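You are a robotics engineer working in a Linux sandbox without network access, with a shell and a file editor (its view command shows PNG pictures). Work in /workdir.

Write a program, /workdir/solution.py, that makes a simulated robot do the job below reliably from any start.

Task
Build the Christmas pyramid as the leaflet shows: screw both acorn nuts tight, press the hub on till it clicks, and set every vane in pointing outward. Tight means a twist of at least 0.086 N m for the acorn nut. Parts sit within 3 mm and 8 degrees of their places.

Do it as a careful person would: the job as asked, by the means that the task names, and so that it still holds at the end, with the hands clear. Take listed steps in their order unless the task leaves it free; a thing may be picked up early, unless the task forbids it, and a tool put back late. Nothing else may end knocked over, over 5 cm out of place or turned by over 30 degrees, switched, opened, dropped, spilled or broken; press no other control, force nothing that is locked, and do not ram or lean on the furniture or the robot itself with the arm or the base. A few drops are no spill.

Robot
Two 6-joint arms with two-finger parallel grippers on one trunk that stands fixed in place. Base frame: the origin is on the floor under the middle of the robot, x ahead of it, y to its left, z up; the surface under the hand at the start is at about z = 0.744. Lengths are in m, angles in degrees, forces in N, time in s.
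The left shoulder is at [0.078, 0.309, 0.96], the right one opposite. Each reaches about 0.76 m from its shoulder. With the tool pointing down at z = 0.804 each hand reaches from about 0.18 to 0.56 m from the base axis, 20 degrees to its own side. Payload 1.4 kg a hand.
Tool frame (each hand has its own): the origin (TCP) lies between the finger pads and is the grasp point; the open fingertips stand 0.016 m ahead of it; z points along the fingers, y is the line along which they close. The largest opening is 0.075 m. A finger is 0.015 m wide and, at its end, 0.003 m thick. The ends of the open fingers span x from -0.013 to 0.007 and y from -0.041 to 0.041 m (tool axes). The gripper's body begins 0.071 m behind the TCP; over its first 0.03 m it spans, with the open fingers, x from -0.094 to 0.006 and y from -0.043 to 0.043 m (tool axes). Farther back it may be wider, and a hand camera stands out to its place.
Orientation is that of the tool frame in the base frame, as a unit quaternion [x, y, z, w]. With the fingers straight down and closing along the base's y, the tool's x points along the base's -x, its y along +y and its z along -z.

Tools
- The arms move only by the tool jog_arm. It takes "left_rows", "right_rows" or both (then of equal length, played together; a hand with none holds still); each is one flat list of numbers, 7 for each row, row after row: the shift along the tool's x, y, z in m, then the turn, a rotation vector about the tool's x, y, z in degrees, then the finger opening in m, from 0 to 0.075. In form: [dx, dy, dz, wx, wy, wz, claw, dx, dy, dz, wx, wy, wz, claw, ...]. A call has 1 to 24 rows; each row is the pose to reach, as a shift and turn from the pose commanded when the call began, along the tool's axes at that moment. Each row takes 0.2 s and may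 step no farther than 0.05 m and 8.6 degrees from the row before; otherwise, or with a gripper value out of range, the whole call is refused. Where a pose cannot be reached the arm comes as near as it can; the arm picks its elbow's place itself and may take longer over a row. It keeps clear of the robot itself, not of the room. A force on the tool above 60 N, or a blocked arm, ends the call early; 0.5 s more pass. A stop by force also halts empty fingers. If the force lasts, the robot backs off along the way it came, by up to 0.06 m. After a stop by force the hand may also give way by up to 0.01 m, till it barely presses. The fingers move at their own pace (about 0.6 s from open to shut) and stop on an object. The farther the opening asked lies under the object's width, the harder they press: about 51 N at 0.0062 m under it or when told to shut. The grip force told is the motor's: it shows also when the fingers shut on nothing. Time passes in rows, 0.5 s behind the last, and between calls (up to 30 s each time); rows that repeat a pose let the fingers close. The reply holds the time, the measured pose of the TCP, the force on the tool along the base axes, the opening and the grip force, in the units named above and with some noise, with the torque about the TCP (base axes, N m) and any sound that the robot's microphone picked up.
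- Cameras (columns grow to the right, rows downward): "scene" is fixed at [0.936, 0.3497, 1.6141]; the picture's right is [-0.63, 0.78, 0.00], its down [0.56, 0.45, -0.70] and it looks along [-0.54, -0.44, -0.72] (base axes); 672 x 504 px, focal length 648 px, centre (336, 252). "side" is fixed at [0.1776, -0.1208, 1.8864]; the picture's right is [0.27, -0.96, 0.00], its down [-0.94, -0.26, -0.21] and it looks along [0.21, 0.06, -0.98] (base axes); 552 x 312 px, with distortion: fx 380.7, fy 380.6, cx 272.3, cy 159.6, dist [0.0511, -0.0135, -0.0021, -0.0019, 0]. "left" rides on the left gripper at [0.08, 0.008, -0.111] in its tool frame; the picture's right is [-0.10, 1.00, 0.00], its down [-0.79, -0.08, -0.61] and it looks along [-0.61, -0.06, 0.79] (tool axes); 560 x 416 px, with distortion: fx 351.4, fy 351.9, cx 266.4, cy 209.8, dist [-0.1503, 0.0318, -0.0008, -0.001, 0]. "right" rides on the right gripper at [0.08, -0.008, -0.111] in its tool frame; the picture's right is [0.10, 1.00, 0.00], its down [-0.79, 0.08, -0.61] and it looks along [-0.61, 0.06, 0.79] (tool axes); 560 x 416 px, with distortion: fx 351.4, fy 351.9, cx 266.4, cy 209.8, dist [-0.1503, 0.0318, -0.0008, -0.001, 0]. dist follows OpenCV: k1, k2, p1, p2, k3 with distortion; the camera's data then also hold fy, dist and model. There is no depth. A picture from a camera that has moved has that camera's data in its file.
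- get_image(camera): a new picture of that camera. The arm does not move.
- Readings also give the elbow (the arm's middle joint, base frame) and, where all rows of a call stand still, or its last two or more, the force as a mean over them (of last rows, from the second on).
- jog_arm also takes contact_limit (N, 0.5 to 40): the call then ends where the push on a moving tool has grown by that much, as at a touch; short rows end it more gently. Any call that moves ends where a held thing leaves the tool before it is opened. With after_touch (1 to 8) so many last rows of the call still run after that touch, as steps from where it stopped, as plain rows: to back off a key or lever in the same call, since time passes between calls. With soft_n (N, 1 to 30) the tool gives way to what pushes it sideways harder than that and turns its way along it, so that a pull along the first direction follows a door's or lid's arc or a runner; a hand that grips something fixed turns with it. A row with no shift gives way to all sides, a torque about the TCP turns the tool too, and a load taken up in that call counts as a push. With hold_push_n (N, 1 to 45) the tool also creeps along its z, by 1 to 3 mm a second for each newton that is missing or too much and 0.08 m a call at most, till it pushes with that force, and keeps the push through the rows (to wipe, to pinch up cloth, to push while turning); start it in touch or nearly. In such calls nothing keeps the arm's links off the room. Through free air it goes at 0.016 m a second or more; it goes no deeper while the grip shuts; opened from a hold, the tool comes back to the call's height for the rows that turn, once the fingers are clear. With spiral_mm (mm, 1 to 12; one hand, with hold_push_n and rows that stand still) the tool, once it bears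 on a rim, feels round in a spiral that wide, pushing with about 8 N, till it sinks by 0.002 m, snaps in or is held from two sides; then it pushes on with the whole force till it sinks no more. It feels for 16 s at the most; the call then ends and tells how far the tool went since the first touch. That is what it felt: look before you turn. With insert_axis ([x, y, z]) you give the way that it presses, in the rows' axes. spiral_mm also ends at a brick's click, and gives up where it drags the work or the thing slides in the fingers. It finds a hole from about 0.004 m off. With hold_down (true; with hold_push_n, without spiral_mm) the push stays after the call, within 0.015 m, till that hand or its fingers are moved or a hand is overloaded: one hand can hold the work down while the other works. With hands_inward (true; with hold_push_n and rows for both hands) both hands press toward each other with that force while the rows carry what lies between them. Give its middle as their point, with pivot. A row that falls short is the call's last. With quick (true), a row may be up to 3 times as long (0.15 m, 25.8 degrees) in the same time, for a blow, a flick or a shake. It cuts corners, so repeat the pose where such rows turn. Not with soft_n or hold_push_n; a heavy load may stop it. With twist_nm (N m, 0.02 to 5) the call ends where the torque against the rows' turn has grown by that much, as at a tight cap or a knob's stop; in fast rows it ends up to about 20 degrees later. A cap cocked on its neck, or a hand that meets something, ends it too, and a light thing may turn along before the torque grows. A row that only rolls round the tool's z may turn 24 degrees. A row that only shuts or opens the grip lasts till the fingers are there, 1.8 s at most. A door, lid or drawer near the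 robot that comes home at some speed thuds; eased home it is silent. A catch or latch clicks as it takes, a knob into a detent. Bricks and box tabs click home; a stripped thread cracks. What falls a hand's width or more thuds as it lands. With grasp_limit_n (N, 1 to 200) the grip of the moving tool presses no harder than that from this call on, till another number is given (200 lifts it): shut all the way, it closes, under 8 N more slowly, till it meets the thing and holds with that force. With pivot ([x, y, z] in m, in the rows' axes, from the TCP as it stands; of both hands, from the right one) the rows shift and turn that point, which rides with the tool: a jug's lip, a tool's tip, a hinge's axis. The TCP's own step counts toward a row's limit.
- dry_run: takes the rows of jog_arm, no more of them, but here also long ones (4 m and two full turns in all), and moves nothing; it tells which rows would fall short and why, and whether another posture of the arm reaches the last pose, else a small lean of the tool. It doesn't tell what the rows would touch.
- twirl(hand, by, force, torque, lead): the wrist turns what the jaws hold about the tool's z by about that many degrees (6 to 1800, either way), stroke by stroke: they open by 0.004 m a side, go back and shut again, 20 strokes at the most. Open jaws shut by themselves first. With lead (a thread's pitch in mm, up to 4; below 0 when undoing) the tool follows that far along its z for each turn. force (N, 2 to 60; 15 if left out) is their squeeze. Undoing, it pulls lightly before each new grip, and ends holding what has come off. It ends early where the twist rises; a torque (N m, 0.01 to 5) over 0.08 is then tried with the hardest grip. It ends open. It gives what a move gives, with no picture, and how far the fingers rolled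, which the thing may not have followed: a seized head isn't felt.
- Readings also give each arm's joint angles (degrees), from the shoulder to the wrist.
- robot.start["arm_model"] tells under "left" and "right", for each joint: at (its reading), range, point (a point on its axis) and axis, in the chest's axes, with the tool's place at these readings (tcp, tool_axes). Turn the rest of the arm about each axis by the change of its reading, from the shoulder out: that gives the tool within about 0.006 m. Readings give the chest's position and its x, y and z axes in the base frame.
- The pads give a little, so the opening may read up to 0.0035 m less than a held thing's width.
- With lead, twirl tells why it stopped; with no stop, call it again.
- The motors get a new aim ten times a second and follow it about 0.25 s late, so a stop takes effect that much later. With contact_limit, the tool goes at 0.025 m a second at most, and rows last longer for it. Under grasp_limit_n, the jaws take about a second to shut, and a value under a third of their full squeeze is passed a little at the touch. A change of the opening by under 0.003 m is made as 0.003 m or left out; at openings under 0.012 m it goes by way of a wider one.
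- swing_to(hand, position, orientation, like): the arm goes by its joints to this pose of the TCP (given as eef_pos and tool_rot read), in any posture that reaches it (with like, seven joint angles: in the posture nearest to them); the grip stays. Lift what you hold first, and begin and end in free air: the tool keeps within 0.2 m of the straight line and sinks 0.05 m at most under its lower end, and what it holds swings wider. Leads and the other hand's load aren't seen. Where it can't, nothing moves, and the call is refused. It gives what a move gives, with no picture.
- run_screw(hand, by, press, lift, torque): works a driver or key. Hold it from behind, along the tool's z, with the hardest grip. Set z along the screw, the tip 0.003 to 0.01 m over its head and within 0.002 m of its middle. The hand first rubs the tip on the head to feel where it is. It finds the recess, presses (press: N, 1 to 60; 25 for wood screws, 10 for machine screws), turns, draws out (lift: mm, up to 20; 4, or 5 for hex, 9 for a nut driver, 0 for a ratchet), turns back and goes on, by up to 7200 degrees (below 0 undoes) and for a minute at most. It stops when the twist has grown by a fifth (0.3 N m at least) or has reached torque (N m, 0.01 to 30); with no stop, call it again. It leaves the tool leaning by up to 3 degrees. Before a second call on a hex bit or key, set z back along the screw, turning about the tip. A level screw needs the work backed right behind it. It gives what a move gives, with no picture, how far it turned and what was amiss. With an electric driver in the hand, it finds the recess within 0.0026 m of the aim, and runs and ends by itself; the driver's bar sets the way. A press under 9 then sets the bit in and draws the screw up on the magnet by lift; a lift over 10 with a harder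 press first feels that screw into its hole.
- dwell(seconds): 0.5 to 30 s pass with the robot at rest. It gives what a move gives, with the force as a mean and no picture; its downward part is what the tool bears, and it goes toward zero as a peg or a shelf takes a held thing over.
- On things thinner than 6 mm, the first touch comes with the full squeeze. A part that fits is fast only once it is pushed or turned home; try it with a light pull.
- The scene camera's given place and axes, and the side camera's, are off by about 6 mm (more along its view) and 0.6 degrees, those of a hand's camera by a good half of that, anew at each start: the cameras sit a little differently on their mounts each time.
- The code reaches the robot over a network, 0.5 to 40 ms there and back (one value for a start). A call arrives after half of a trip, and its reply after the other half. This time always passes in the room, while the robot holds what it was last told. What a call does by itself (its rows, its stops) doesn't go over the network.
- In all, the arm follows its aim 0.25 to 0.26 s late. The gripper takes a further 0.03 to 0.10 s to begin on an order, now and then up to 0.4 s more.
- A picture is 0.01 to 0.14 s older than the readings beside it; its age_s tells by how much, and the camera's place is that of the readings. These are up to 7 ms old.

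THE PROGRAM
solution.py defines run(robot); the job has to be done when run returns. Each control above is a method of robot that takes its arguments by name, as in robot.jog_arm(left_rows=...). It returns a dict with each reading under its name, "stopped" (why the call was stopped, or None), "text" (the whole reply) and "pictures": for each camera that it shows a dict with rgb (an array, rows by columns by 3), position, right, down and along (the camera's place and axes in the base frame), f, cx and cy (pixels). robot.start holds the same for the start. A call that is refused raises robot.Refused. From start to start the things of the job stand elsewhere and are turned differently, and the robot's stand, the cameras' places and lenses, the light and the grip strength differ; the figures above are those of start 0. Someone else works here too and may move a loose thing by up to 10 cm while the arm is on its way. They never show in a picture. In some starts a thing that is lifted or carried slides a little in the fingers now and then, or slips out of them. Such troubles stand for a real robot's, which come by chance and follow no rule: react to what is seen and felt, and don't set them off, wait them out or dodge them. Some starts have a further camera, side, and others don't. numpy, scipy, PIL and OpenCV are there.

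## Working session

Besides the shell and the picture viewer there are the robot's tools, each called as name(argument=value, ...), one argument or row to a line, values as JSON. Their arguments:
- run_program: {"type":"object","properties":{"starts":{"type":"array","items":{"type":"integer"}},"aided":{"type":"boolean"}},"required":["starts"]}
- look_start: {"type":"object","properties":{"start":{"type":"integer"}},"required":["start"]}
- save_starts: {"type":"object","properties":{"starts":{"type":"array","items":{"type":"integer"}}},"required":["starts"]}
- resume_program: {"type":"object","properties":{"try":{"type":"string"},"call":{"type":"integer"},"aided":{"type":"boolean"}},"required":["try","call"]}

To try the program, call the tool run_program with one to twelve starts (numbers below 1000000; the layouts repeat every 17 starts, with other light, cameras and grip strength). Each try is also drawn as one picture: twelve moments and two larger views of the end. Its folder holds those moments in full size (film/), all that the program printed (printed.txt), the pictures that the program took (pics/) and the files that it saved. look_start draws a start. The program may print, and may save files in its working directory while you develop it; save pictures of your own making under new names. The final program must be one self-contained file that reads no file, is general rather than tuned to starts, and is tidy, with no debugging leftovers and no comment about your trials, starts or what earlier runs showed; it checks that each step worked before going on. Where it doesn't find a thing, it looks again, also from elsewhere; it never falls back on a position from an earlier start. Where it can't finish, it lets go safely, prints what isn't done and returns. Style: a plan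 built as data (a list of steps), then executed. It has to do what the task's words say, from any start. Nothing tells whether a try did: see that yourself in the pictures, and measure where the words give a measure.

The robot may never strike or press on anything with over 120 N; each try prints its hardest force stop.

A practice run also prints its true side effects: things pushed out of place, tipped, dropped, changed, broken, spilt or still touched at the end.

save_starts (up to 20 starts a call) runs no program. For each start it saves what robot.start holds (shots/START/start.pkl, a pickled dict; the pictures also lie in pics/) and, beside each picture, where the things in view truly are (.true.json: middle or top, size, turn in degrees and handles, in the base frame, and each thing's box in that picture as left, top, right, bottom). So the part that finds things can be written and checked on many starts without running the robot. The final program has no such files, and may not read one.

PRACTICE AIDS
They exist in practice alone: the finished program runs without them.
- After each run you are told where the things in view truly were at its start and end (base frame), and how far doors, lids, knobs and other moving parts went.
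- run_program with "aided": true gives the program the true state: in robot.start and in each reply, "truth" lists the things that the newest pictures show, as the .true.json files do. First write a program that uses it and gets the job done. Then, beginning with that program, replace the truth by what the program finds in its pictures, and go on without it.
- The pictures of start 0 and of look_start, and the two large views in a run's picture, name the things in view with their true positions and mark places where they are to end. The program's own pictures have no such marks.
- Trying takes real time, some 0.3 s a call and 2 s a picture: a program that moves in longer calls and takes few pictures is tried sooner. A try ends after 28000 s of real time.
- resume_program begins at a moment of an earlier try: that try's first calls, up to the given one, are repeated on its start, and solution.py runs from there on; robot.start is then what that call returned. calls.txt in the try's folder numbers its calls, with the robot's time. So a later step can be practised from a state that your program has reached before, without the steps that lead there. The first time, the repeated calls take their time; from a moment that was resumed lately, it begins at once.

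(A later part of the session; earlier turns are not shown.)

```bash
cd /workdir && cat src/80_find.py src/55_kinds.py
```

```text
# ---------------------------------------------------------------------------
# Finding the kit and its loose parts.
# ---------------------------------------------------------------------------

def grid(xs, ys, step, z=0.0):
    return np.stack(np.meshgrid(np.arange(*xs, step), np.arange(*ys, step), z, indexing="ij"), axis=-1)[:, :, 0]


def all_ways(step):
    """Turns that point the z axis every way, about a step apart."""
    return [spin(yaw) @ pose(rot(tilt * Y)) for tilt in np.arange(0, np.pi + step / 2, step)
            for yaw in np.linspace(0, 2 * np.pi, int(2 * np.pi * abs(np.sin(tilt)) / step) + 1, endpoint=False)]


def peaks(values, window, count):
    """Indices of the highest local maxima of a map."""
    values = values.astype(np.float32)
    found = np.argwhere((values >= cv2.dilate(values, np.ones((window, window), np.uint8))) & (values > 0))
    return tuple(found[np.argsort(-values[tuple(found.T)])[:count]].T)


# Where to look: x and y on the board (mm), distance (m), steepness and swing (degrees).
FIRST_LOOKS = {"right": [(-30, -120, 0.36, 60, 0), (0, 0, 0.3, 50, 20)], "left": [(0, 90, 0.38, 60, 0)]}
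SWEEPS = [[(-80, 190, 0.32, 75, -20), (20, 300, 0.32, 65, -30), (-70, 370, 0.32, 75, 20), (40, 380, 0.32, 60, 10)],
          [(60, 470, 0.32, 60, -20), (-120, 470, 0.32, 70, -20), (-170, 290, 0.32, 80, 0), (-150, 110, 0.32, 70, 20),
           (90, 190, 0.34, 60, 20)],
          [(-120, -30, 0.32, 70, -20), (80, -80, 0.34, 60, -20), (-70, -200, 0.32, 70, 20), (60, -300, 0.32, 60, 0),
           (-90, -380, 0.32, 70, -20)]]


class Finder:
    CERTAIN, LIKELY, POSSIBLE = 0.63, 0.54, 0.42

    def __init__(self, bench, planner):
        self.bench, self.planner = bench, planner

    # The kit, from the fixed cameras.

    def kit_guesses(self, view, things):
        """Looks for the base's round rim, then turns the rest of the kit about it."""
        places = grid((0.2, 0.8), (-0.4, 0.4), 8 * MM, TABLE_HEIGHT + BOARD_THICKNESS * MM)
        rim, tangents = Rim((0, 0, BASE_TOP), BASE_RADIUS).edges(Z, 16 * MM)
        places = places[peaks(view.matches(places[:, :, None] + rim, tangents, 2.5).mean(axis=-1), 7, 8)]
        guesses = []
        for place in places:
            self.bench.kit.local = shift(place)
            outlines = [Outline(view, thing, things, 8) for thing in things]
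            points = np.vstack([apply(o.thing.local, o.points) for o in outlines])
            tangents = np.vstack([o.tangents for o in outlines])
            turns = spin(np.radians(np.arange(-30, 31, 1.5)))
            poses = shift(place + grid((-0.008, 0.01), (-0.008, 0.01), 0.008).reshape(-1, 1, 3)) @ turns
            scores = view.matches(apply(poses, points), apply(turns, tangents), 2.0).sum(axis=-1) / (len(points) + 30)
            guesses.append((scores.max() - np.median(scores), poses.reshape(-1, 4, 4)[np.argmax(scores)]))
        return [guess for _, guess in sorted(guesses, key=lambda entry: -entry[0])[:2]]

    def fit_kit(self, pictures):
        """Fits the kit to the fixed cameras' pictures. Tells whether it is there."""
        bench = self.bench
        views = [View(picture, Node(camera_pose(picture), spread(7, 0.5)), bench.robot_nodes() + [bench.trunk])
                 for picture in pictures]
        things, found = [bench.tray, bench.base] + bench.parts, []
        bench.kit.cov = spread((15, 15, 9), (0, 0, 1.5))
        for guess in [guess for view in views for guess in self.kit_guesses(view, things)]:
            bench.kit.local = guess
            fit = Fit(views, things, [bench.kit] + [view.camera for view in views], things)
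            fit.search(200, 8).search(20, 3).refine()
            found.append((fit.quality, bench.kit.local))
            fit.undo()
            if fit.quality > 0.6:
                break
        quality, bench.kit.local = max(found, key=lambda entry: entry[0], default=(0, np.eye(4)))
        return quality > 0.5

    def find_kit(self):
        robot = self.bench.robot
        names = [name for name in robot.start["pictures"] if name not in HANDS]
        if not self.fit_kit([robot.start["pictures"][name] for name in names]):
            self.bench.kit.local = shift(-Z)
            for hand in self.bench.hands:
                hand.glide(shift(0.05 * Z) @ hand.pose, step=12 * MM)
                self.planner.park(hand)
            if not self.fit_kit([robot.get_image(camera=name)["pictures"][name] for name in names]):
                raise Trouble("the kit is nowhere to be seen")

    # Loose parts, in views that are at hand.

    def bare(self, view):
        """Which pixels show the table, the board or the base, away from all that is known to be there."""
        bench = self.bench
        coarse = grid((4, view.size[0] + 4), (4, view.size[1] + 4), 8)[..., :2]
        rays, height = view.rays(coarse), view.camera.position[2] - bench.kit.position[2] - MM
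        ends = view.camera.position + rays * height / np.maximum(-rays[:, 2:], 0.25)
        known = view.blockers + [thing for thing in bench.things if thing is not bench.base]
        bare = (view.visible(ends, known) & (rays[:, 2] < -0.35)).reshape(coarse.shape[:2])
        bare = np.kron(bare.T, np.ones((8, 8), np.uint8))[:view.size[1], :view.size[0]]
        rims = view.pixels(apply(bench.base.pose, Outline(view, bench.base, []).points))[0].astype(int)
        bare[rims[:, 1], rims[:, 0]] = 0
        return cv2.erode(bare, np.ones((13, 13), np.uint8))

    def seeds(self, patch, views, bares):
        """Places where the views agree on a patch of this paint and size."""
        bench, step = self.bench, 4 * MM
        places = apply(bench.kit.pose, grid((-0.25, 0.18), (-0.56, 0.6), step))
        places[..., 2] = bench.floor(places) + 13 * MM
        total, count = np.zeros(places.shape[:2]), np.zeros(places.shape[:2])
        for view, bare in zip(views, bares):
            pixels, seen = view.pixels(places)
            columns, rows = pixels[seen].astype(int).T
            signs = view.painted(patch.paint) * bare if patch.paint else view.ringed(bare, patch.radius * MM, places[..., 2].mean())
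            total[seen] += signs[rows, columns]
            count[seen] += 0.3 + 0.7 * bare[rows, columns]
        total, count = (cv2.GaussianBlur(a, (0, 0), 0.25 * patch.radius * MM / step) for a in (total, count))
        return places[peaks(total / (count + 0.7) - 0.03, 7, 14)]

    def lies(self, part, seed, views):
        """The likeliest ways for a part to rest with its patch near the seed: standing, lying and leaning."""
        kind, bench = part.kind, self.bench
        own = spin(np.radians(np.arange(0, 360 / kind.folds, 12) if kind.folds else [0]))
        yaws = spin(np.radians(np.arange(0, 360, 30 if part.shape.radius < 0.05 else 12)))
        groups = [(own, 1), ([yaw @ pose(rot(np.r_[rest, 0] * DEG)) for rest in kind.rests for yaw in yaws], 2)]
        downhill = bench.downhill(seed, kind.patch.radius * MM + 4 * MM)
        if downhill is not None:
            groups.append(([pose(rot(np.cross(Z, downhill) * tilt * DEG)) @ turn for tilt in (15, 25, 35) for turn in own], 1))
        reach = max(8, 0.3 * kind.patch.radius) * MM
        shifts, likeliest = grid((-reach, reach + MM), (-reach, reach + MM), 2.6 * MM).reshape(-1, 1, 3), []
        for turns, count in groups:
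            found = []
            for turn in turns:
                where, scores = bench.landed(part.shape, shift(seed) @ turn @ inverse(at(*kind.patch.point))), 0
                for view in views:
                    points, tangents = part.shape.edges(apply(inverse(where), view.camera.position), part.shape.radius / 9)
                    scores += view.matches(apply(where, points) + shifts, apply(turn, tangents), 2.0).mean(axis=1)
                found.append((scores.max(), shift(shifts[np.argmax(scores), 0]) @ where))
            likeliest += [where for _, where in sorted(found, key=lambda entry: -entry[0])[:count]]
        return likeliest

    def examine(self, name, seed, views, guesses=()):
        """The part of this kind that best explains the edges round a seed, and how well it does."""
        bench, part = self.bench, Part(name, shift(seed))
        probes = seed + grid((-0.012, 0.013), (-0.012, 0.013), 0.012).reshape(-1, 3)
        worth = [view.visible(probes, view.blockers + bench.things).mean() / norm(view.camera.position - seed) for view in views]
        views = [views[k] for k in np.argsort(worth)[::-1][:3] if worth[k] > 0]
        if not views:
            return 0.0, part

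        def fitted(where, cov, bonus):
            part.local = where
            fit = bench.measure(part, views, cov, tries=16)
            merit = fit.quality * fit.count / (fit.count + 10) + bonus
            return fit.evidence + (bonus - part.kind.grain) * fit.count, merit, part.local, 3 * fit.covariance(part)

        found = [fitted(at(0, 0, 0.7) @ where, spread((4, 4, 0.4), (0.4, 0.4, 5)), 0.01) if where[2, 2] > 0.995
                 else fitted(where, spread((4, 4, 2), (5, 5, 12)), -0.01) for where in self.lies(part, seed, views)]
        found += [fitted(where, spread(3, 3), -0.04) for where in guesses]
        _, merit, where, _ = max(found, key=lambda entry: entry[0])
        if merit > 0.3:
            centre = np.array(part.kind.patch.point) * MM
            for turn in all_ways(30 * DEG) if part.kind.nests else [pose(where[:3, :3])]:
                tumbled, carried = shift(apply(where, centre)) @ turn @ shift(-centre), lever(-apply(turn, centre))
                found.append(fitted(tumbled, carried @ spread(3, 11) @ carried.T, -0.06))
        _, merit, where, cov = max(found, key=lambda entry: entry[0])
        if part.kind.turns > 1 and merit > self.POSSIBLE:
            rolled = where @ spin(np.linspace(0, 2 * np.pi / part.kind.turns, 30, endpoint=False))
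            where = max((fitted(each, spread(1, 0.5), 0) for each in rolled), key=lambda entry: entry[0])[2]
        part.local, part.cov = where, cov
        if not part.kind.folds:
            part.local = part.local @ spin(heading(part.local[2, :3]))
        inside = self.planner.gaps_to(bench.parts + [bench.leaflet], apply(part.pose, part.dots), 0.0) < -MM
        return merit * (inside.mean() < 0.15), part

    def spot(self, views):
        """Adds the missing parts that these views show, and looks closer at what may be one."""
        bench, doubtful, bares = self.bench, [], [self.bare(view) for view in views]
        for name, kind in KINDS.items():
            for seed in self.seeds(kind.patch, views, bares) if bench.missing(name) else ():
                if bench.missing(name):
                    merit, part = self.examine(name, seed, views)
                    if merit > self.CERTAIN:
                        part.sure = part.tilt < 2 * DEG and name != "nut"
                        bench.parts.append(part)
                    elif merit > self.POSSIBLE:
                        doubtful.append((merit, part))
        for _, part in sorted(doubtful, key=lambda entry: -entry[0]):
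            if bench.missing(part.name) and all(norm(part.middle - other.middle) > 18 * MM for other in bench.parts):
                bench.parts.append(part)
                self.inspect(part)

    # Going to look.

    def view_of(self, target, distance, steep, swing, hands=None):
        """A view of the target from the hand that gets the best one, as a list."""
        options = [(hand, *self.planner.viewpoint(hand, target, distance, steep, swing)) for hand in hands or self.bench.hands]
        hand, tool, cost = min(options, key=lambda option: option[2] + 20 * norm(target - option[0].arm.foot))
        if cost == np.inf:
            return []
        hand.opening = OPEN
        with contextlib.suppress(Trouble):
            self.planner.go(hand, tool)
        return [self.bench.look(hand)]

    def sweep(self, stops, hands=None):
        return [view for x, y, *how in stops for view in self.view_of(apply(self.bench.kit.pose, [x * MM, y * MM, 0]), *how, hands)]

    def inspect(self, part):
        """Looks at a loose part from two sides, and strikes it off if it is not there. Gives the views."""
        target = apply(part.pose, np.array(part.kind.patch.point) * MM)
        views = [view for how in ((45, -40), (62, 40))
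                 for view in self.view_of(target, 0.21 + 1.2 * part.shape.radius, *how)]
        self.bench.parts.remove(part)
        merit, found = self.examine(part.name, target, views, [part.pose])
        if merit > self.LIKELY:
            found.sure = True
            self.bench.parts.append(found)
        return views

    def search(self, views):
        """Looks for all missing parts: in these views, then over more and more of the table."""
        for stops in [[]] + SWEEPS:
            if any(self.bench.missing(name) for name in KINDS):
                views = views[-2:] + self.sweep(stops)
                self.spot(views)

    def find_shelf(self):
        """The robot's shelf may all but overhang the kit, so it pays to know its edge, and keep just off it."""
        bench, guess = self.bench, self.bench.trunk.local
        edge = np.array([0.19, bench.kit.position[1], 0.79])
        views = [view for hand, swing in zip(bench.hands, (10, 40)) for view in self.view_of(edge, 0.26, 55, swing, [hand])]
        bench.trunk.local = np.eye(4)
        fit = bench.measure(bench.trunk, views, spread((10, 0, 5), (0, 0, 0.7)), tries=300)
        margin = at(np.interp(fit.quality, (0.45, 0.7), (10, 4)), 0, 4)
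        bench.trunk.local = margin @ bench.trunk.local if fit.quality > 0.45 and fit.count > 30 else guess

    def survey(self):
        """Finds the kit, lets each hand learn where it is from it, and finds the loose parts."""
        left, right = self.bench.hands
        self.find_kit()
        self.sweep(FIRST_LOOKS["right"], [right])
        self.spot(self.sweep(FIRST_LOOKS["left"] + SWEEPS[0], [left]))
        self.find_shelf()
        self.search([])


# A grip: where the pads lie on the part, how wide the part is there, how wide the jaws open for it and
# the way back to be clear of the part (mm), and what it costs beside the part's other grips.
Grip = namedtuple("Grip", "point width opening back cost")
# The patch that a part is spotted by: its paint if it has a striking one, its middle and its radius (mm).
Patch = namedtuple("Patch", "paint point radius")


@dataclass(eq=False)
class Kind:
    shape: Shape
    count: int
    patch: Patch
    grips: list
    depth: float                           # how far it goes into or over its seat (mm)
    weight: float                          # N
    rests: list                            # tilts about x and y in which it can lie besides standing
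    settle: float = 0                      # a tilt from which it rights itself when let go
    nests: tuple = ()                      # if it is as round as a ball: tilts in which it lies steady on a hole
    grain: float = 0                       # the share of an outline that its ribs bear out by chance
    squeeze: float = 30                    # N
    push: float = 4                        # N, to seat it
    folds: int = 0                         # how many turns about its axis look alike (0: all)
    turns: int = 0                         # in how many turns it fits its seat (0: all)
    yaws: tuple = tuple(range(0, 360, 15))  # the turns about its axis in which it can be gripped
    skews: tuple = ()                      # tilts about x and y that the closing pads may give it
    twist: float = 0                       # degrees that it is turned on its seat before it is let go
    play: tuple = (0.3, 0.3)               # mm and degrees that it can move once it is built in
    askew: float = 6.5                     # degrees that it may seem to be off, and yet be in its seat


KINDS = {
    "carousel": Kind(carousel_shape(), 1, Patch(None, (0, 0, 9), 44),
                     [Grip((0, 0, 44), 13, 36, 50, 0), Grip((0, 0, 135), 4.8, 30, 45, 1)],
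                     depth=PIN_TOP - WASHER_TOP, weight=0.5, rests=[(0, 106)], settle=20, folds=2,
                     play=((0.6, 0.6, 0.3), (0.6, 0.6, 7))),
    "hub": Kind(hub_shape(), 1, Patch(None, (0, 0, 12), 26), [Grip((0, 0, 10), 54, 72, 30, 0)],
                depth=HUB_BORE, weight=0.2, rests=[(0, 90), (0, 180)], settle=25, push=8, folds=6,
                play=((1.5, 1.5, 0.8), (0.7, 0.7, 7))),
    "tea light": Kind(light_shape(), 4, Patch(None, (0, 0, 13), 18),
                      [Grip((0, 0, 14.5), 37.8, 56, 30, 0), Grip((0, 0, 16), 37.8, 48, 30, 0.5)],
                      depth=CUP_DEPTH, weight=0.14, rests=[(0, 90)], settle=25, squeeze=12, askew=4.5),
    "spruce": Kind(spruce_shape(), 1, Patch("green", (0, 0, 21), 12),
                   [Grip((0, 0, 21), 23.5, 42, 48, 0), Grip((0, 0, 21), 23.5, 32, 48, 1)],
                   depth=RECESS_DEPTH, weight=0.06, rests=[(0, 101)], settle=16, squeeze=25, push=3),
    "nut": Kind(nut_shape(), 2, Patch("red", (0, 0, 8.5), 11),
                [Grip((0, 0, 11), 23.4, opening, 32, cost) for opening, cost in ((38, 0), (31, 1), (27, 2))],
                depth=2.6, weight=0.05, rests=[(0, 139), (0, 180)], settle=40, nests=(101, 115), grain=0.15,
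                squeeze=20, push=2.5, twist=90, play=((1.5, 1.5, 0.5), 0.2), askew=40),
    "angel": Kind(angel_shape(), 1, Patch(None, (0, 0, 21), 12),
                  [Grip((0, 0, 17), 24.5, 42, 52, 0), Grip((0, 0, 17), 24.5, 33, 52, 1)],
                  depth=RECESS_DEPTH, weight=0.06, rests=[(0, 99)], settle=17, squeeze=25, push=3),
    "pillar": Kind(pillar_shape(), 2, Patch(None, (0, 0, 62), 50), [Grip((0, 0, 112), 20.5, 42, 50, 0)],
                   depth=TENON, weight=0.25, rests=[(0, 90)], folds=4, turns=4, play=(0.5, (0.8, 0.8, 0))),
    "beam": Kind(beam_shape(), 1, Patch(None, (0, 0, 8), 60),
                 [Grip((0, y, 8), 24.5, 42, 60, abs(y) / 25) for y in (0, -22, 22, -44, 44)],
                 depth=WASHER_TOP + SPINDLE_TOP - BEAM_SEAT, weight=0.25, rests=[(0, 90)], folds=2, turns=1,
                 yaws=(90, 270), skews=((0, -9), (0, 9)), play=((2, 2, 0.3), (0.2, 0.2, 1))),
    "vane": Kind(vane_shape(), 6, Patch(None, (70, 0, 20), 22),
                 [Grip((x, 0, z), 6.9, 22, 35, cost) for x, z, cost in ((9, 21, 0), (16, 21, 0.3), (4, 23, 1))],
                 depth=PEG, weight=0.04, rests=[(-45, 0), (125, 0), (160, 0)], push=3,
                 folds=1, turns=1, yaws=(0, 180), play=(0.3, 2)),
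}
ROTOR = ("carousel", "hub")
HOLDERS = {"vane": RACK_PEGS, "pillar": STAND_HOLES}


class Part(Node):
    """A piece of the kit. Once it is built in, it has a seat and rides on the piece that holds it."""

    def __init__(self, name, where, parent=None):
        self.kind = KINDS[name]
        super().__init__(where, spread((1, 1, 0.3), 0.3), parent, self.kind.shape, name)
        self.seat, self.sure, self.fast = None, parent is not None, False
        low, high = self.shape.corners.min(axis=0), self.shape.corners.max(axis=0)
        axes = [np.linspace(a, b, 2 * int((b - a) / (14 * MM)) + 3) for a, b in zip(low, high)]
        dots = np.stack(np.meshgrid(*axes), axis=-1).reshape(-1, 3)
        self.dots = dots[self.shape.distance(dots, 4 * MM) < 2.5 * MM]

    @property
    def tilt(self):
        return angle_between(self.axis, Z)

    def home(self, seat):
        """The nearest pose in which the part fits a seat."""
        yaw, turns = heading((inverse(seat.pose) @ self.pose)[:3, 0]), self.kind.turns
        return seat.pose @ spin(yaw - wrapped(yaw, 2 * np.pi / turns) if turns else yaw)

    def sits_in(self, seat, proud=3.5):
        """Whether the part is at a seat, and stands out of it by less than so many millimetres."""
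        miss = difference(self.pose, self.home(seat))
        return norm(miss[:2]) < 6 * MM and -8 < miss[2] / MM < proud and norm(miss[3:]) < self.kind.askew * DEG

    def build_in(self, seat):
        self.local, self.parent = inverse(seat.parent.pose) @ self.home(seat), seat.parent
        self.seat, self.sure, self.cov = seat, True, spread(*self.kind.play)

    def come_loose(self):
        self.fix_to(None)
        self.seat, self.sure = None, False
```

```bash
cd /workdir && cat src/60_hand.py src/65_bench.py
```

```text
# ---------------------------------------------------------------------------
# A hand: its shape, where it truly is, and how to move it through friction.
# ---------------------------------------------------------------------------

OPEN = 0.075
DOWN = np.diag([-1.0, 1, -1])
PAD = np.array([-1, 0, 9]) * MM
# Sections through a finger: z, x of its front and back edges, y of its inner and outer faces.
FINGER = np.array([(14, 6.6, -4.6, -0.7, 2.4), (-12.2, 7.2, -29.2, 0.25, 6.6), (-50, 7.5, -66, 2.45, 22)])


def finger_shape(side):
    sections = FINGER * [1, 1, 1, side, side]
    solids = [Convex([(x, y, s[0]) for s in sections[k:k + 2] for x in s[1:3] for y in s[3:]]) for k in (0, 1)]
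    carriage = box((-94, 7.5), (side * 2, side * 23), (-68, -50))
    lines = [Line(sections[:, [1, 4, 0]]), Line(np.vstack([sections[0, [1, 3, 0]], sections[:2, [2, 3, 0]]]))]
    return Shape([], lines, solids + [carriage])


def finger_balls():
    """Balls (x, y, z, radius) that fill the finger on the side of positive y."""
    balls = []
    for z in (14, 10.5, 6, 1, -5, -11, -18, -26, -36, -48, -58):
        front, back, inner, outer = (np.interp(-z, -FINGER[:, 0], FINGER[:, k]) for k in range(1, 5))
        inner, back = max(inner, 0), back - 2 if z > -40 else -94
        radius = (outer - inner) / 2 + 0.6
        count = int(np.ceil((front - back - 2 * radius) / (1.2 * radius + 1.5))) + 1
        balls += [(x, inner + radius, z, radius) for x in np.linspace(back + radius, front - radius, count)]
    return np.array(balls) * MM


FINGER_SHAPES = {side: finger_shape(side) for side in (-1, 1)}
FINGER_BALLS = finger_balls()
PALM_SHAPE = Shape([box((-94, 6), (-46, 46), (-86, -53)), Turned([(31, -200), (31, -86)], (-44, 0))])
BOOM_SHAPE = Shape([box((-20, 75), (-13, 13), (-132, -112)), box((72, 103), (-21, 21), (-136, -104))])
PALM_BALLS = np.array([(x, y, -69, 20) for x in (-80, -56, -32, -8) for y in (-29, -10, 10, 29)]
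                      + [(-44, 0, z, 35) for z in (-105, -135)] + [(x, 0, -122, 16) for x in (-5, 12, 29, 46, 63)]
                      + [(87, 0, -120, 28)]) * MM
# The shelf that the arms stand on, with its front edges, and the mast.
TRUNK_SHAPE = Shape([], [Line([(160, -350, z), (160, 350, z)]) for z in (793, 858)],
                    [box((-130, 160), (-442, 442), (793, 858)), Turned([(45, 860), (35, 1700)], (-40, 0))])
# Radii of the foot, the upper arm, the elbow, the forearm, the wrist and its motor.
LINK_RADII = (50, 45, 44, 38, 46, 42)


def gripper_balls(width):
    finger = FINGER_BALLS + [0, width / 2, 0, 0]
    return np.vstack([PALM_BALLS, finger, finger * [1, -1, 1, 1]])


class Trouble(Exception):
    """A step did not work out."""


class Hand:
    """One arm with its gripper and camera.

    The readings miss the truth by degrees, so a Kalman filter learns from every picture: the joints'
    offsets and sag, the place of the foot, the camera's seat, and a local rest that fades with travel.
    """

    OFFSET, SAG, FOOT, MOUNT, REST = (slice(k, k + 6) for k in range(0, 30, 6))
    PLAY = np.array([0.19, 0.04, 0.01, 0.03, 0.06, 0.04]) * DEG
    LOADED_PLAY = np.array([0, 0, 0, 0.1, 0.08, 0.1]) * DEG
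    LEVERS = np.array([0.45, 0.4, 0.35, 0.22, 0.2, 0.13])
    STIFFNESS = np.array([80, 80, 80, 10, 10, 10])
    REST_COV = spread(0.9, 0.2)
    UNSURE_PLAY = np.array([0.06, 0.03, 0.02, 0.05, 0.06, 0.12]) * DEG

    def __init__(self, robot, side):
        start = robot.start
        self.robot, self.side, self.arm = robot, side, Arm(start, side)
        self.state = np.zeros(30)
        self.state[self.SAG] = np.array([0, 1.3, 0.3, 5.5, 6.5, 0]) * DEG
        self.cov = block_diag(np.diag(np.array([0, 0.6, 0.5, 3, 1.5, 2.5]) * DEG) ** 2,
                              np.diag(np.array([0, 1, 1, 2.5, 4, 0]) * DEG) ** 2,
                              spread(15, (0.7, 0.8, 1.2)), spread(3.2, 0.35), self.REST_COV)
        self.joints, self.slack, self.clicked = self.arm.read(start), np.zeros(6), False
        self.drag = np.c_[np.zeros(6), [0.22, 0.25, 0.3, 0.28, 0.32, 0.28]] * DEG
        self.drag_cov = np.tile(np.diag([0.12, 0.15]) ** 2 * DEG ** 2, (6, 1, 1))
        self.command, self.adrift, self.seen_at = self.arm.forward(self.joints), True, self.joints
        self.mount = inverse(self.command) @ camera_pose(start["pictures"][side])
        self.opening, self.held, self.partner, self.finger_looks = OPEN, None, None, 0
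        self.camera = Node(np.eye(4))
        self.tool = Node(np.eye(4), parent=self.camera)
        lengths = norm(np.diff(self.arm.skeleton(self.joints), axis=0)) / MM
        self.links = [Shape([Turned([(0.6 * r, -r), (r, -0.4 * r), (r, length + 0.4 * r), (0.6 * r, length + r)])])
                      for r, length in zip(LINK_RADII, lengths)]
        self.note(start)
        self.berth = pose(DOWN, self.arm.foot * [1, 1.35, 1] + [0.21, 0, 0.08])
        self.parked_nodes = self.nodes(self.solve(self.berth)[0])

    # What the hand knows of itself.

    def note(self, reply):
        joints = self.arm.read(reply)
        self.pass_through(joints)
        self.reply, self.width = reply, reply[self.side + "_gripper_width"]
        self.clicked |= re.search("heard.*(snap|click)", reply.get("text", "")) is not None
        self.force, self.torque = (np.array(reply[self.side + key]) for key in ("_ft_force", "_wrist_torque"))
        self.update_nodes()

    def update_nodes(self):
        self.pose = self.tool_at(self.joints)
        self.camera.local, self.tool.local = self.pose @ self.eye, inverse(self.eye)

    def pass_through(self, joints):
        self.slack = np.clip(self.slack - (joints - self.joints), -self.PLAY, self.PLAY)
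        self.joints = joints

    def overhang(self, joints):
        """The lever of the hand's weight about each joint."""
        frames = self.arm.frames(joints)
        weight = apply(frames[5] @ self.arm.tool, [-0.04, 0, -0.11])
        levers = [weight - apply(frame, point) for frame, point in zip(frames, self.arm.points)]
        axes = [frame[..., :3, :3] @ axis for frame, axis in zip(frames, self.arm.axes)]
        return np.stack([r[..., 0] * a[..., 1] - r[..., 1] * a[..., 0] for r, a in zip(levers, axes)], axis=-1)

    def true_joints(self, joints):
        overhang = self.overhang(joints)
        sag = self.state[self.SAG] * overhang + self.LOADED_PLAY * np.tanh(overhang / 0.003)
        return joints + self.slack + self.state[self.OFFSET] + sag

    @property
    def stand(self):
        return nudged(shift(self.arm.foot), self.state[self.FOOT]) @ shift(-self.arm.foot)

    def tool_at(self, joints):
        return nudged(self.stand @ self.arm.forward(self.true_joints(joints)), self.state[self.REST])

    @property
    def eye(self):
        """The camera's pose in the tool frame."""
        return nudged(self.mount, self.state[self.MOUNT])

    def solve(self, tools, rounds=3):
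        """Joint readings that truly put the tool at these poses, and the room left to the limits."""
        joints, room = self.arm.solve(inverse(self.stand) @ tools)
        for _ in range(rounds):
            joints, room = self.arm.solve(self.arm.forward(joints) @ inverse(self.tool_at(joints)) @ tools)
        return joints, room

    def nodes(self, joints):
        """The hand as solids: two fingers, palm, camera boom, then the links."""
        tool = self.tool_at(joints)
        nodes = [Node(tool @ shift(side * self.width / 2 * Y), shape=FINGER_SHAPES[side]) for side in (-1, 1)]
        nodes += [Node(tool, shape=PALM_SHAPE), Node(tool, shape=BOOM_SHAPE)]
        points = apply(self.stand, self.arm.skeleton(self.true_joints(joints)))
        nodes += [Node(pose(tilt_onto(Z, b - a), a), shape=link) for a, b, link in zip(points, points[1:], self.links)]
        for node in nodes:
            node.margin = 1.5 * MM
        return nodes

    def balls(self, joints, width):
        """Balls that fill palm, fingers and arm in a stack of postures: centres, radii and gaps to its own links."""
        local = gripper_balls(width)
        points = apply(self.stand, self.arm.skeleton(self.true_joints(joints)))
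        centres, radii = [apply(self.tool_at(joints), local[:, :3])], [local[:, 3]]
        for link, count in ((1, 8), (3, 8), (4, 3), (5, 3)):
            share = np.linspace(0, 1, count)[:, None]
            centres.append(points[:, link, None] * (1 - share) + points[:, link + 1, None] * share)
            radii.append(np.full(count, LINK_RADII[link] * MM))
        links = np.concatenate([points[:, :1] - 0.04 * Z, points[:, :1], centres[1], centres[2][:, :-2]], axis=1)
        own = norm(centres[0][:, :len(PALM_BALLS), None] - links[:, None]).min(axis=2) - PALM_BALLS[:, 3] - 0.035
        return np.concatenate(centres, axis=1), np.concatenate(radii), own

    def loosen(self, doubt=0):
        """Frees the camera's node for a fit, as far as its pose is unsure. Gives that pose's slope by the state."""
        tool, eye = self.pose, self.camera.position
        carried = lever(eye - tool[:3, 3])
        by_joint = carried @ self.arm.jacobian(self.true_joints(self.joints))
        slope = np.hstack([by_joint, by_joint * self.overhang(self.joints), lever(eye - self.arm.foot),
                           block_diag(tool[:3, :3], tool[:3, :3]), carried])
        self.cov[self.REST, self.REST] += doubt
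        self.camera.cov = slope @ self.cov @ slope.T
        return slope

    def forget(self):
        """Lets what was learnt of the last posture fade with the way gone since."""
        way = self.joints - self.seen_at
        keep = np.ones(30)
        keep[self.REST] = np.exp(-norm(way) / 0.6 - 0.01)
        self.state, self.cov, self.seen_at = self.state * keep, self.cov * np.outer(keep, keep), self.joints
        play = self.arm.jacobian(self.joints) * self.UNSURE_PLAY * min(norm(way) / DEG, 1)
        self.cov[self.REST, self.REST] += (1 - keep[-1] ** 2) * self.REST_COV + play @ play.T
        self.update_nodes()

    def learn(self, slope, twist, cov):
        """Takes over what a fit made of slope @ state: its change and its new covariance."""
        before = slope @ self.cov @ slope.T
        gain = np.linalg.solve(before, slope @ self.cov).T
        self.state = self.state + gain @ twist
        self.cov = self.cov - gain @ (before - cov) @ gain.T
        self.cov = (self.cov + self.cov.T) / 2
        self.update_nodes()

    # Moving.

    def friction(self, joints):
        """How far each joint trails its command."""
        return self.drag[:, 1] + np.abs(self.overhang(joints)) * [0, 0.8, 0.2, 0.5, 0, 0] * DEG

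    def learn_drag(self, lead, miss):
        """A Kalman filter for each joint's standing error and friction, from where a free move ended."""
        slopes = np.c_[np.ones(6), lead]
        self.drag_cov += np.diag([0.025, 0.012]) ** 2 * DEG ** 2
        along = np.einsum("jab,jb->ja", self.drag_cov, slopes) * (np.abs(lead) > 0.9)[:, None]
        gains = along / (np.sum(along * slopes, axis=1) + (0.22 * DEG) ** 2)[:, None]
        self.drag += gains * np.clip(miss, -0.8 * DEG, 0.8 * DEG)[:, None]
        self.drag_cov -= gains[:, :, None] * along[:, None]

    def send(self, commands, **options):
        """Plays joint commands as rows. Tells whether they ran to their end."""
        tools = [self.command]
        for tool in self.arm.forward(np.array(commands)):
            step = difference(tool, tools[-1])
            count = int(max(norm(step[:3]) / 0.048, norm(step[3:]) / (8.4 * DEG))) + 1
            tools += list(nudged(tools[-1], np.linspace(0, step, count + 1)[1:]))
        for first in range(1, len(tools), 24):
            steps = inverse(self.command) @ tools[first:first + 24]
            shifts, turns = np.round(steps[:, :3, 3], 4), np.round(rotvec(steps[:, :3, :3]) / DEG, 2)
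            rows = np.c_[shifts, turns, np.full(len(steps), self.opening)]
            reply = self.robot.jog_arm(**{self.side + "_rows": rows.ravel().tolist()}, **options)
            self.command = self.command @ pose(rot(turns[-1] * DEG), shifts[-1])
            done = not reply["stopped"] and "out of reach" not in reply["text"]
            if not done:
                self.command = self.arm.forward(self.arm.read(reply))
                self.adrift = self.partner.adrift = True
                break
        self.note(reply)
        if self.held is not None and ("left the tool" in reply["text"] or self.width < 1.5 * MM):
            part, self.held = self.held, None
            part.fix_to(None)
            raise Trouble(f"the {part.name} slipped out of the fingers")
        return done

    def anchor(self):
        """Rows count from the last command, which any stop leaves unknown. A swing on the spot sets it anew."""
        if self.adrift:
            tool, like = self.arm.forward(self.joints), list(self.reply[self.side + "_joint angles"])
            position, turn = np.round(tool[:3, 3], 4), np.round(Rotation.from_matrix(tool[:3, :3]).as_quat(), 4)
            with contextlib.suppress(self.robot.Refused):
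                self.note(self.robot.swing_to(hand=self.side, position=position.tolist(), orientation=turn.tolist(),
                                              like=like))
                self.command, self.adrift = pose(Rotation.from_quat(turn).as_matrix(), position), False

    def strain(self, joints, force, torque=(0, 0, 0)):
        """How far the joints' commands must lead for the pads to exert a force and a torque."""
        torque = torque + np.cross(self.tool_at(joints)[:3, :3] @ PAD, force)
        return self.arm.jacobian(self.true_joints(joints)).T @ np.r_[force, torque] / self.STIFFNESS

    def resting(self, joints):
        """The command that just holds a posture."""
        return joints + self.drag[:, 0] + (0 if self.held is None else self.strain(joints, self.held.kind.weight * Z))

    def follow(self, path, free=False, **options):
        """Runs through postures, a row each, with every joint led by as much as it trails."""
        lead, commands = np.zeros(6), []
        for joints in path:
            lead = np.clip(lead + (joints - self.joints) / (0.1 * DEG), -1, 1)
            commands.append(self.resting(joints) + lead * self.friction(joints))
            self.pass_through(joints)
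        done = self.send(commands, **options)
        if done and free:
            miss = path[-1] - self.joints
            self.adrift |= np.abs(miss).max() > 2 * DEG or norm(self.arm.jacobian(self.joints)[:3] @ miss) > 4 * MM
            if not self.adrift:
                self.learn_drag(lead, miss)
        return done

    def press(self, force, torque=(0, 0, 0), rows=3):
        """Leans on what the hand touches."""
        strain = self.strain(self.joints, force, torque)
        return self.send([self.resting(self.joints) + strain * min((k + 1) / rows, 1) for k in range(rows + 2)])

    def line(self, start, goal, step):
        """Postures along the straight way between two tool poses, and the room they leave to the limits."""
        way = difference(goal, start)
        count = int(max(norm(way[:3]), norm(way[3:]) * 0.12) / step) + 1
        return self.solve(nudged(start, np.linspace(0, way, count + 1)[1:]))

    def glide(self, *goals, step=4 * MM, **options):
        """Moves along straight lines, as far as the arm reaches."""
        self.anchor()
        paths, rooms = zip(*(self.line(a, b, step) for a, b in zip((self.pose,) + goals, goals)))
        path = np.vstack(paths)[np.minimum.accumulate(np.concatenate(rooms)) > DEG]
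        return len(path) > 0 and self.follow(path, **options)

    def jaws(self, opening, squeeze=None):
        self.opening = float(np.clip(opening, 0, OPEN))
        return self.send([self.resting(self.joints)] * (3 if squeeze is None else 7), **({"grasp_limit_n": squeeze} if squeeze else {}))


# ---------------------------------------------------------------------------
# The bench: what stands where, kept up to date from the hands' cameras.
# ---------------------------------------------------------------------------

class Bench:
    def __init__(self, robot):
        self.robot = robot
        self.hands = [Hand(robot, side) for side in HANDS]
        self.hands[0].partner, self.hands[1].partner = self.hands[::-1]
        self.kit = Node(np.eye(4))
        self.tray = Node(np.eye(4), parent=self.kit, shape=tray_shape(), name="tray")
        self.base = Node(np.eye(4), parent=self.kit, shape=base_shape(), name="base")
        leaflet = Convex([(x, y, z) for y in (-230, 230) for x, z in ((215, -12), (330, 290), (400, -12))])
        self.leaflet = Node(np.eye(4), parent=self.kit, shape=Shape([leaflet]), name="leaflet")
        table = box((-235, 600), (-900, 700), (-100, -BOARD_THICKNESS))
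        self.table = Node(np.eye(4), parent=self.kit, shape=Shape([table]), name="table")
        self.trunk = Node(at(12, 0, 4), shape=TRUNK_SHAPE, name="trunk")
        packed = [("beam", [BEAM_REST]), *HOLDERS.items()]
        self.parts = [Part(name, at(*place), self.kit) for name, places in packed for place in places]

    @property
    def things(self):
        return [self.tray, self.base, self.leaflet, self.trunk] + self.parts

    def loose(self, name):
        return [part for part in self.parts if part.name == name and part.seat is None]

    def built(self, name):
        return [self.base] if name == "base" else [part for part in self.parts if part.name == name and part.seat]

    def missing(self, name):
        return KINDS[name].count - sum(part.name == name for part in self.parts)

    def floor(self, points):
        """The height of the table, the board or the base under points."""
        x, y, _ = np.moveaxis(apply(inverse(self.kit.pose), points), -1, 0) / MM
        on_board = (x > BOARD_X[0]) & (x < BOARD_X[1]) & (y > BOARD_Y[0]) & (y < BOARD_Y[1])
        on_base = norm((points - self.base.position)[..., :2]) < BASE_RADIUS * MM
        return self.kit.position[2] + np.where(on_base, PLATE_TOP, np.where(on_board, 0, -BOARD_THICKNESS)) * MM

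    def downhill(self, point, radius):
        """The way down a step of the floor that lies within radius of the point, if there is one."""
        ways = spin(np.arange(36) * np.pi / 18)[:, :3, 0]
        slope = self.floor(point + radius * ways) @ ways
        return -unit(slope) if norm(slope) > MM else None

    def landed(self, shape, where):
        """The pose, raised or lowered till the shape touches the floor."""
        corners = apply(where, np.vstack([shape.corners * [share, share, 1] for share in (1, 0.6, 0.2)]))
        return shift(np.max(self.floor(corners) - corners[:, 2]) * Z) @ where

    def robot_nodes(self, looking=None):
        """What of the robot may stand in a camera's way."""
        return [node for hand in self.hands for node in hand.nodes(hand.joints)
                if hand is not looking or node.shape is not BOOM_SHAPE]

    def jolt(self):
        """The base stands loose on the board, and any touch may have shifted it."""
        self.base.cov = spread((2.5, 2.5, 0), (0, 0, 1.5))

    def look(self, hand):
        """Takes a picture with a hand, and finds in it where the hand and the base are."""
        view = View(self.robot.get_image(camera=hand.side)["pictures"][hand.side], None)
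        hand.forget()
        if hand.finger_looks < 3 and hand.held is None:
            self.find_fingers(hand, view)
        view.hand, view.camera, view.blockers = hand, hand.camera, self.robot_nodes(hand)
        located = self.locate(hand, view)
        view.camera, view.blockers = Node(hand.camera.pose), self.robot_nodes(hand)
        for part in self.parts if located else ():
            if part.sure and not part.seat and norm(part.middle - view.camera.position) < 0.35:
                part.sure = self.still_there(part, [view], 0.42)
        return view

    def looks(self, hands):
        """A view from each of these hands, all in keeping with the base as the last one finds it."""
        views = []
        for hand in hands:
            views.append(self.look(hand))
            views[-1].camera.fix_to(self.base)
        return views

    def locate(self, hand, view):
        """Fits a hand's camera and the base to what stands fast on the board. Tells whether that worked."""
        marks = [self.tray, self.base] + [p for p in self.parts if p.sure and p.parent in (self.kit, self.base)]
        slope, before, known, fits = hand.loosen(), hand.camera.pose, self.base.cov, []
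        unsure = np.sqrt(np.trace(hand.camera.cov[3:, 3:])) * view.focal[0] > 8
        for slide in (0.3, 10):
            self.base.cov = known + spread((slide, slide, 0), (0, 0, slide / 2))
            fit = Fit([view], marks, [hand.camera, self.base], self.things)
            if unsure or slide > 1:
                fit.search(400, 16)
            fit.search(60, 5).refine()
            support, count = fit.support(self.base)
            fits.append((fit.evidence / (1 + 0.1 * len(fits)) - 5 * len(fits), fit, fit.state))
            fit.undo()
            if support > 0.55 or count < 60:
                break
        _, fit, state = max(fits, key=lambda entry: entry[0])
        self.base.cov, view.quality = known, fit.quality
        if fit.quality < 0.42 or fit.count < 25:
            return False
        fit.place(state)
        hand.learn(slope, difference(hand.camera.pose, before), fit.covariance(hand.camera))
        self.base.cov = fit.covariance(self.base)
        return True

    @staticmethod
    def find_fingers(hand, view):
        """The fingers in the picture tell how the camera sits on the hand."""
        view.camera = Node(hand.eye, hand.cov[hand.MOUNT, hand.MOUNT])
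        fingers = [Node(shift(side * hand.width / 2 * Y), shape=FINGER_SHAPES[side]) for side in (-1, 1)]
        fit = Fit([view], fingers, [view.camera], fingers).search(60, 8).refine()
        if fit.quality > 0.55:
            hand.learn(np.eye(30)[hand.MOUNT], difference(view.camera.pose, hand.eye), fit.covariance(view.camera))
            hand.finger_looks += 1

    def measure(self, part, views, cov, tries=40):
        """Fits a part that may have moved by cov (in its parent's axes)."""
        part.cov = cov
        return Fit(views, [part], [part], self.things).search(tries, 6).refine()

    def still_there(self, part, views, least):
        """Whether the views leave a part where it is thought to be, as they do if they show little of it."""
        before, cov = part.local, part.cov
        fit = self.measure(part, views, spread(2, 2), tries=16)
        hidden = fit.count < max(20, 0.2 * sum(outline.whole for outline in fit.outlines))
        there = hidden or (fit.quality > least and (part.seat is None or part.sits_in(part.seat)))
        part.local, part.cov = before, cov
        return there

    def follow(self, part, views):
        """Fits a built part anew, with what stands in it, and with the hand that took the last view.

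        The carousel and the hub may have spun, and up by the hub a hand sees little else to tell its place by.
        """
        if part not in self.parts or not views:
            return
        hand, found = views[-1].hand, []
        riders = [other for other in self.parts if other.parent is part and other.name not in ROTOR]
        span = 0 if part.name not in ROTOR else 360 if riders else 360 / part.kind.folds
        free, views[-1].camera = [hand.camera, part] + riders, hand.camera
        slope = hand.loosen(spread(2.5, 0.3) if part.name == "hub" else 0)
        for each in free[1:]:
            each.build_in(each.seat)
        unspun, home = Fit(views, [], free, []), part.local
        for angle in sorted(wrapped(np.radians(np.arange(0, max(span, 1), 15)), max(span, 1) * DEG), key=abs):
            unspun.undo()
            part.local = home @ spin(angle)
            if found and hand.held and any(norm(rider.position - hand.held.position) < 9 * MM for rider in riders):
                continue
            fit = Fit(views, free[1:], free, self.things).search(30, 8).refine()
            found.append((fit.evidence - min(abs(angle) / DEG / 3, 20), fit))
            supports = [support for support, count in map(fit.support, riders) if count > 20]
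            if supports and min(supports) > 0.48 and fit.quality > 0.58:
                break
        _, fit = max(found, key=lambda entry: entry[0])
        unspun.undo()
        if fit.evidence > 3:
            fit.place(fit.state)
            hand.learn(slope, difference(hand.camera.pose, fit.priors[0]), fit.covariance(hand.camera))
        views[-1].camera = Node(hand.camera.pose)
```

```bash
cd /workdir && cat w/dbg.py w/tr.sh w/s.sh w/sub.py; export OMP_NUM_THREADS=1 OPENBLAS_NUM_THREADS=1; (cd w; time python mock.py 1 2>&1 | grep -v snap | tail -30)
```

```text
from harness import *
import harness
T0=time.time(); CUR=[None]
def hooks():
    sys.stdout=open('log.txt','w',buffering=1)
    L=Bench.look
    def look(s,hand):
        b=hand.pose; q0=hand.joints; b0=s.base.pose; su=[p for p in s.parts if p.sure]; v=L(s,hand); v.n=s.robot.n; d=tw(difference(hand.pose,b)); e=tw(difference(s.base.pose,b0))[[0,1,5]]
        print('  look',s.robot.n,hand.side[0],'q %.2f'%v.quality,np.round(d,1),'base',np.round(e,1),'LOOK?' if v.quality<.5 else '',*['DOUBT '+p.name for p in su if not p.sure],*(['creep',np.round((hand.joints-q0)/DEG,2)] if abs(hand.joints-q0).max()>.1*DEG else [])); return v
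    Bench.look=look
    M=Bench.measure
    def measure(s,part,views,*a,**k):
        b=part.local; f=M(s,part,views,*a,**k); who=sys._getframe(1).f_code.co_name
        if who!='fitted' and not(who=='still_there' and part.seat is None and(f.quality>.5 or f.count<20)): print('  %s'%who,part.name,'q %.2f'%f.quality,f.count,np.round(tw(difference(part.local,b)),1),*(['%.2f/%d'%(o.support().mean(),len(o.points)) for o in f.outlines] if len(views)>1 else []))
        if who=='pick': snap(s,views[-1])
        return f
    Bench.measure=measure
    F=Bench.follow
    def follow(s,part,views):
        b=part.local; r=F(s,part,views)
        if part in s.parts: print('  follow',part.name,np.round(tw(difference(part.local,b)),1),np.round(part.local[:3,3]/MM,1))
        for v in views: snap(s,v)
        return r
    Bench.follow=follow
    def wrap(cls,name,before=None,after=None):
        f=getattr(cls,name)
        def g(s,*a,**k):
            if before: before(s,*a,**k)
            r=f(s,*a,**k)
            if after: after(r,s,*a,**k)
            return r
        setattr(cls,name,g)
    kp=lambda b,p:'%s %s tilt %.0f'%(p.name,np.round(apply(inverse(b.kit.pose),p.position)/MM),p.tilt/DEG)
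    wrap(Finder,'examine',after=lambda r,s,*a:r[0]>.42 and print('  examine %.2f'%r[0],kp(s.bench,r[1])))
    wrap(Finder,'inspect',lambda s,p,*a:print(' inspect',kp(s.bench,p)),lambda r,s,p,*a:[snap(s.bench,v) for v in r])
    wrap(Finder,'spot',after=lambda r,s,V:[snap(s.bench,v) for v in V])
    def ch(s,p,c):
        who=sys._getframe(2).f_code.co_name; i=np.unravel_index(np.argmin(c),c.shape)
        if who!='pick': print(' choose',who,p.name,'LR'[i[0]],'pose',i[1],'grip',i[2],'yaw',p.kind.yaws[i[3]],'lean',LEANS[i[4]],'cost %.1f'%c.min())
    wrap(Handler,'cheapest',ch)
    wrap(Handler,'squeeze',after=lambda r,s,p,f:st(s.hold.hand,'  grip %d %s'%(s.bench.robot.n,np.round(tw(difference(s.hold.hand.pose,p.pose@s.hold.tool)),1))))
    wrap(Handler,'poise',after=lambda r,s,t:print('  poised',s.bench.robot.n,np.round(tw(difference(s.hold.hand.held.pose,t@s.hold.hand.held.local)),1)))
    wrap(Handler,'lower',after=lambda r,s,t:st(s.hold.hand,'  lowered %d %s %s'%(s.bench.robot.n,r,np.round(tw(difference(s.hold.hand.pose,t)),1))))
    wrap(Handler,'put_down',lambda s,w:print(' put_down',np.round(apply(inverse(s.bench.kit.pose),w[:3,3])/MM),np.round(w[:3,2],2)))
    def si(r,p,seat,*a):
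        d=tw(difference(p.pose,p.home(seat)))
        if norm(d[:3])<25 and(not r or a): print('  sits' if r else '  SITS NOT',np.round(d,1))
    wrap(Part,'sits_in',after=si)
    def fo(r,h,path,free=False,**k):
        who=sys._getframe(2).f_code.co_name
        if who=='twist' or 'twist_nm' in k: st(h,'  %s %d j6 %.1f'%(who,h.robot.n,h.joints[5]/DEG))
    wrap(Hand,'follow',after=fo)
    def step(J,stp,attempt):
        n=J.bench.robot.n; print('==',stp.action,stp.name,'attempt',attempt,'call',n,'t %.0f'%max(h.reply['t'] for h in J.bench.hands),'wall %.0f cpu %.0f'%(time.time()-T0,time.process_time()))
        pickle.dump((J.bench,J.results),open(f'ck_{n}.pkl','wb'))
    for n in('set_in','screw_tight','press_home','check'): wrap(Job,n,step)
    wrap(Handler,'watch',after=lambda r,s,t:print('  watch',s.bench.robot.n,len(s.watchers),'angle %.0f dist %.0f'%(angle_between(*[s.hold.hand.held.position-h.camera.position for h in s.bench.hands])/DEG,norm(s.hold.hand.held.position-s.watchers[0].camera.position)/MM)))
def full(robot,limit=99):
    hooks(); mp=sol.make_plan; sol.make_plan=lambda:mp()[:limit]
    try: sol.run(Rob(robot))
    except Exception: traceback.print_exc(file=sys.stdout)
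    print('END wall %.0f cpu %.0f'%(time.time()-T0,time.process_time()))
def resume(robot,f,limit=99):
    hooks(); b,k=restore(robot,f); J=mkjob(b); J.results=k; J.plan=J.plan[:len(k)+limit]
    try:
        for h in b.hands: h.note(robot.start)
        J.carry_out(); print('undone',J.undone())
    except Exception: traceback.print_exc(file=sys.stdout)
    print('END wall %.0f cpu %.0f'%(time.time()-T0,time.process_time())); return J
def trace():
    S=Hand.send
    def send(s,commands,**k):
        r=S(s,commands,**k); d=tw(difference(s.arm.forward(s.joints),s.command))
        print('   >',s.robot.n,s.side[0],sys._getframe(3).f_code.co_name,len(commands),np.round(s.joints/DEG).astype(int),np.round((commands[-1]-s.joints)/DEG,1),np.round(d[:3],1),'A' if s.adrift else ''); return r
    Hand.send=send
#!/bin/bash
# troubles of a run
for d in runs/$1_start*; do echo "### $d"; awk '/^==/{s=$0} /^(set in|screw tight|press home|check|Stopped|Not done|Traceback|The pyr|END|[A-Za-z]*Error)/{ sub(/== /,"",s); split(s,a,"call "); split(a[2],b," "); print "  @" b[1], substr($0,1,110)}' $d/log.txt; done
#!/bin/bash
# s.sh RUN START from to : compact log by call number
awk -v a=$3 -v b=$4 '/^==/{split($0,x,"call "); n=x[2]+0} /^  (look|grip|watch|poised|lowered|twist|screw_tight|!!|set_in|carry_out) [0-9]/{n=$2+0} n>=a&&n<=b' runs/$1_start$2/log.txt | awk '/^  sight/{if(p){print;p=0}else p=1;next}{print}' | grep -v "${X:-zzzz}" | sed -E 's/ g [0-9].*//; s/ +/ /g; s/\[ /[/g; s/ \]/]/g; s/(-?0)\.([] ])/0\2/g; s/ wall.*//' | cut -c1-${W:-100}
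import glob
def sub(f,a,b,n=1):
    f=glob.glob(f'/workdir/src/{f}*')[0] if isinstance(f,int) else f
    s=open(f).read(); assert a in s,(f,a); open(f,'w').write(s.replace(a,b) if n==0 else s.replace(a,b,n))
def block(f,a,z,b):
    f=glob.glob(f'/workdir/src/{f}*')[0] if isinstance(f,int) else f
    s=open(f).read(); i=s.index(a); j=s.index(z,i+1) if z else len(s); open(f,'w').write(s[:i]+b+s[j:])
1 ok cpu 42 t 1522 calls 778 car:L-28/1.4 [65 47] spr:L84/1.3 STOP-spr:L84/7.8 TURN-car:L58/1.2 spr:L-54/4.2 [81 26] ang:R46/3.3 [114 32] tea:R0/1.0 [53 31] tea:L-14/2.0 [58 31] tea:L-28/1.9 [66 40] tea:L0/1.4 [100 40] pil:L35/2.3 [80 36] pil:L14/0.8 [73 36] bea:R-14/1.2 [64 28] nut:L-28/1.7 [NONE] span135-nut:R35/6.1 nut:L35/1.8 [90 31] span195-nut:R7/4.5 hub:R14/1.2 [73 32] van:R-7/3.1 [89 45] van:R21/2.6 [74 33] van:R21/3.8 [87 34] van:R28/3.4 [50 41] van:R-21/6.5 TURN-van:L46/1.3 van:R21/2.7 [74 33] TURN-van:R35/2.4 van:R-7/3.1 [99 35]
real	0m43.177s
user	0m42.840s
sys	0m0.272s
```

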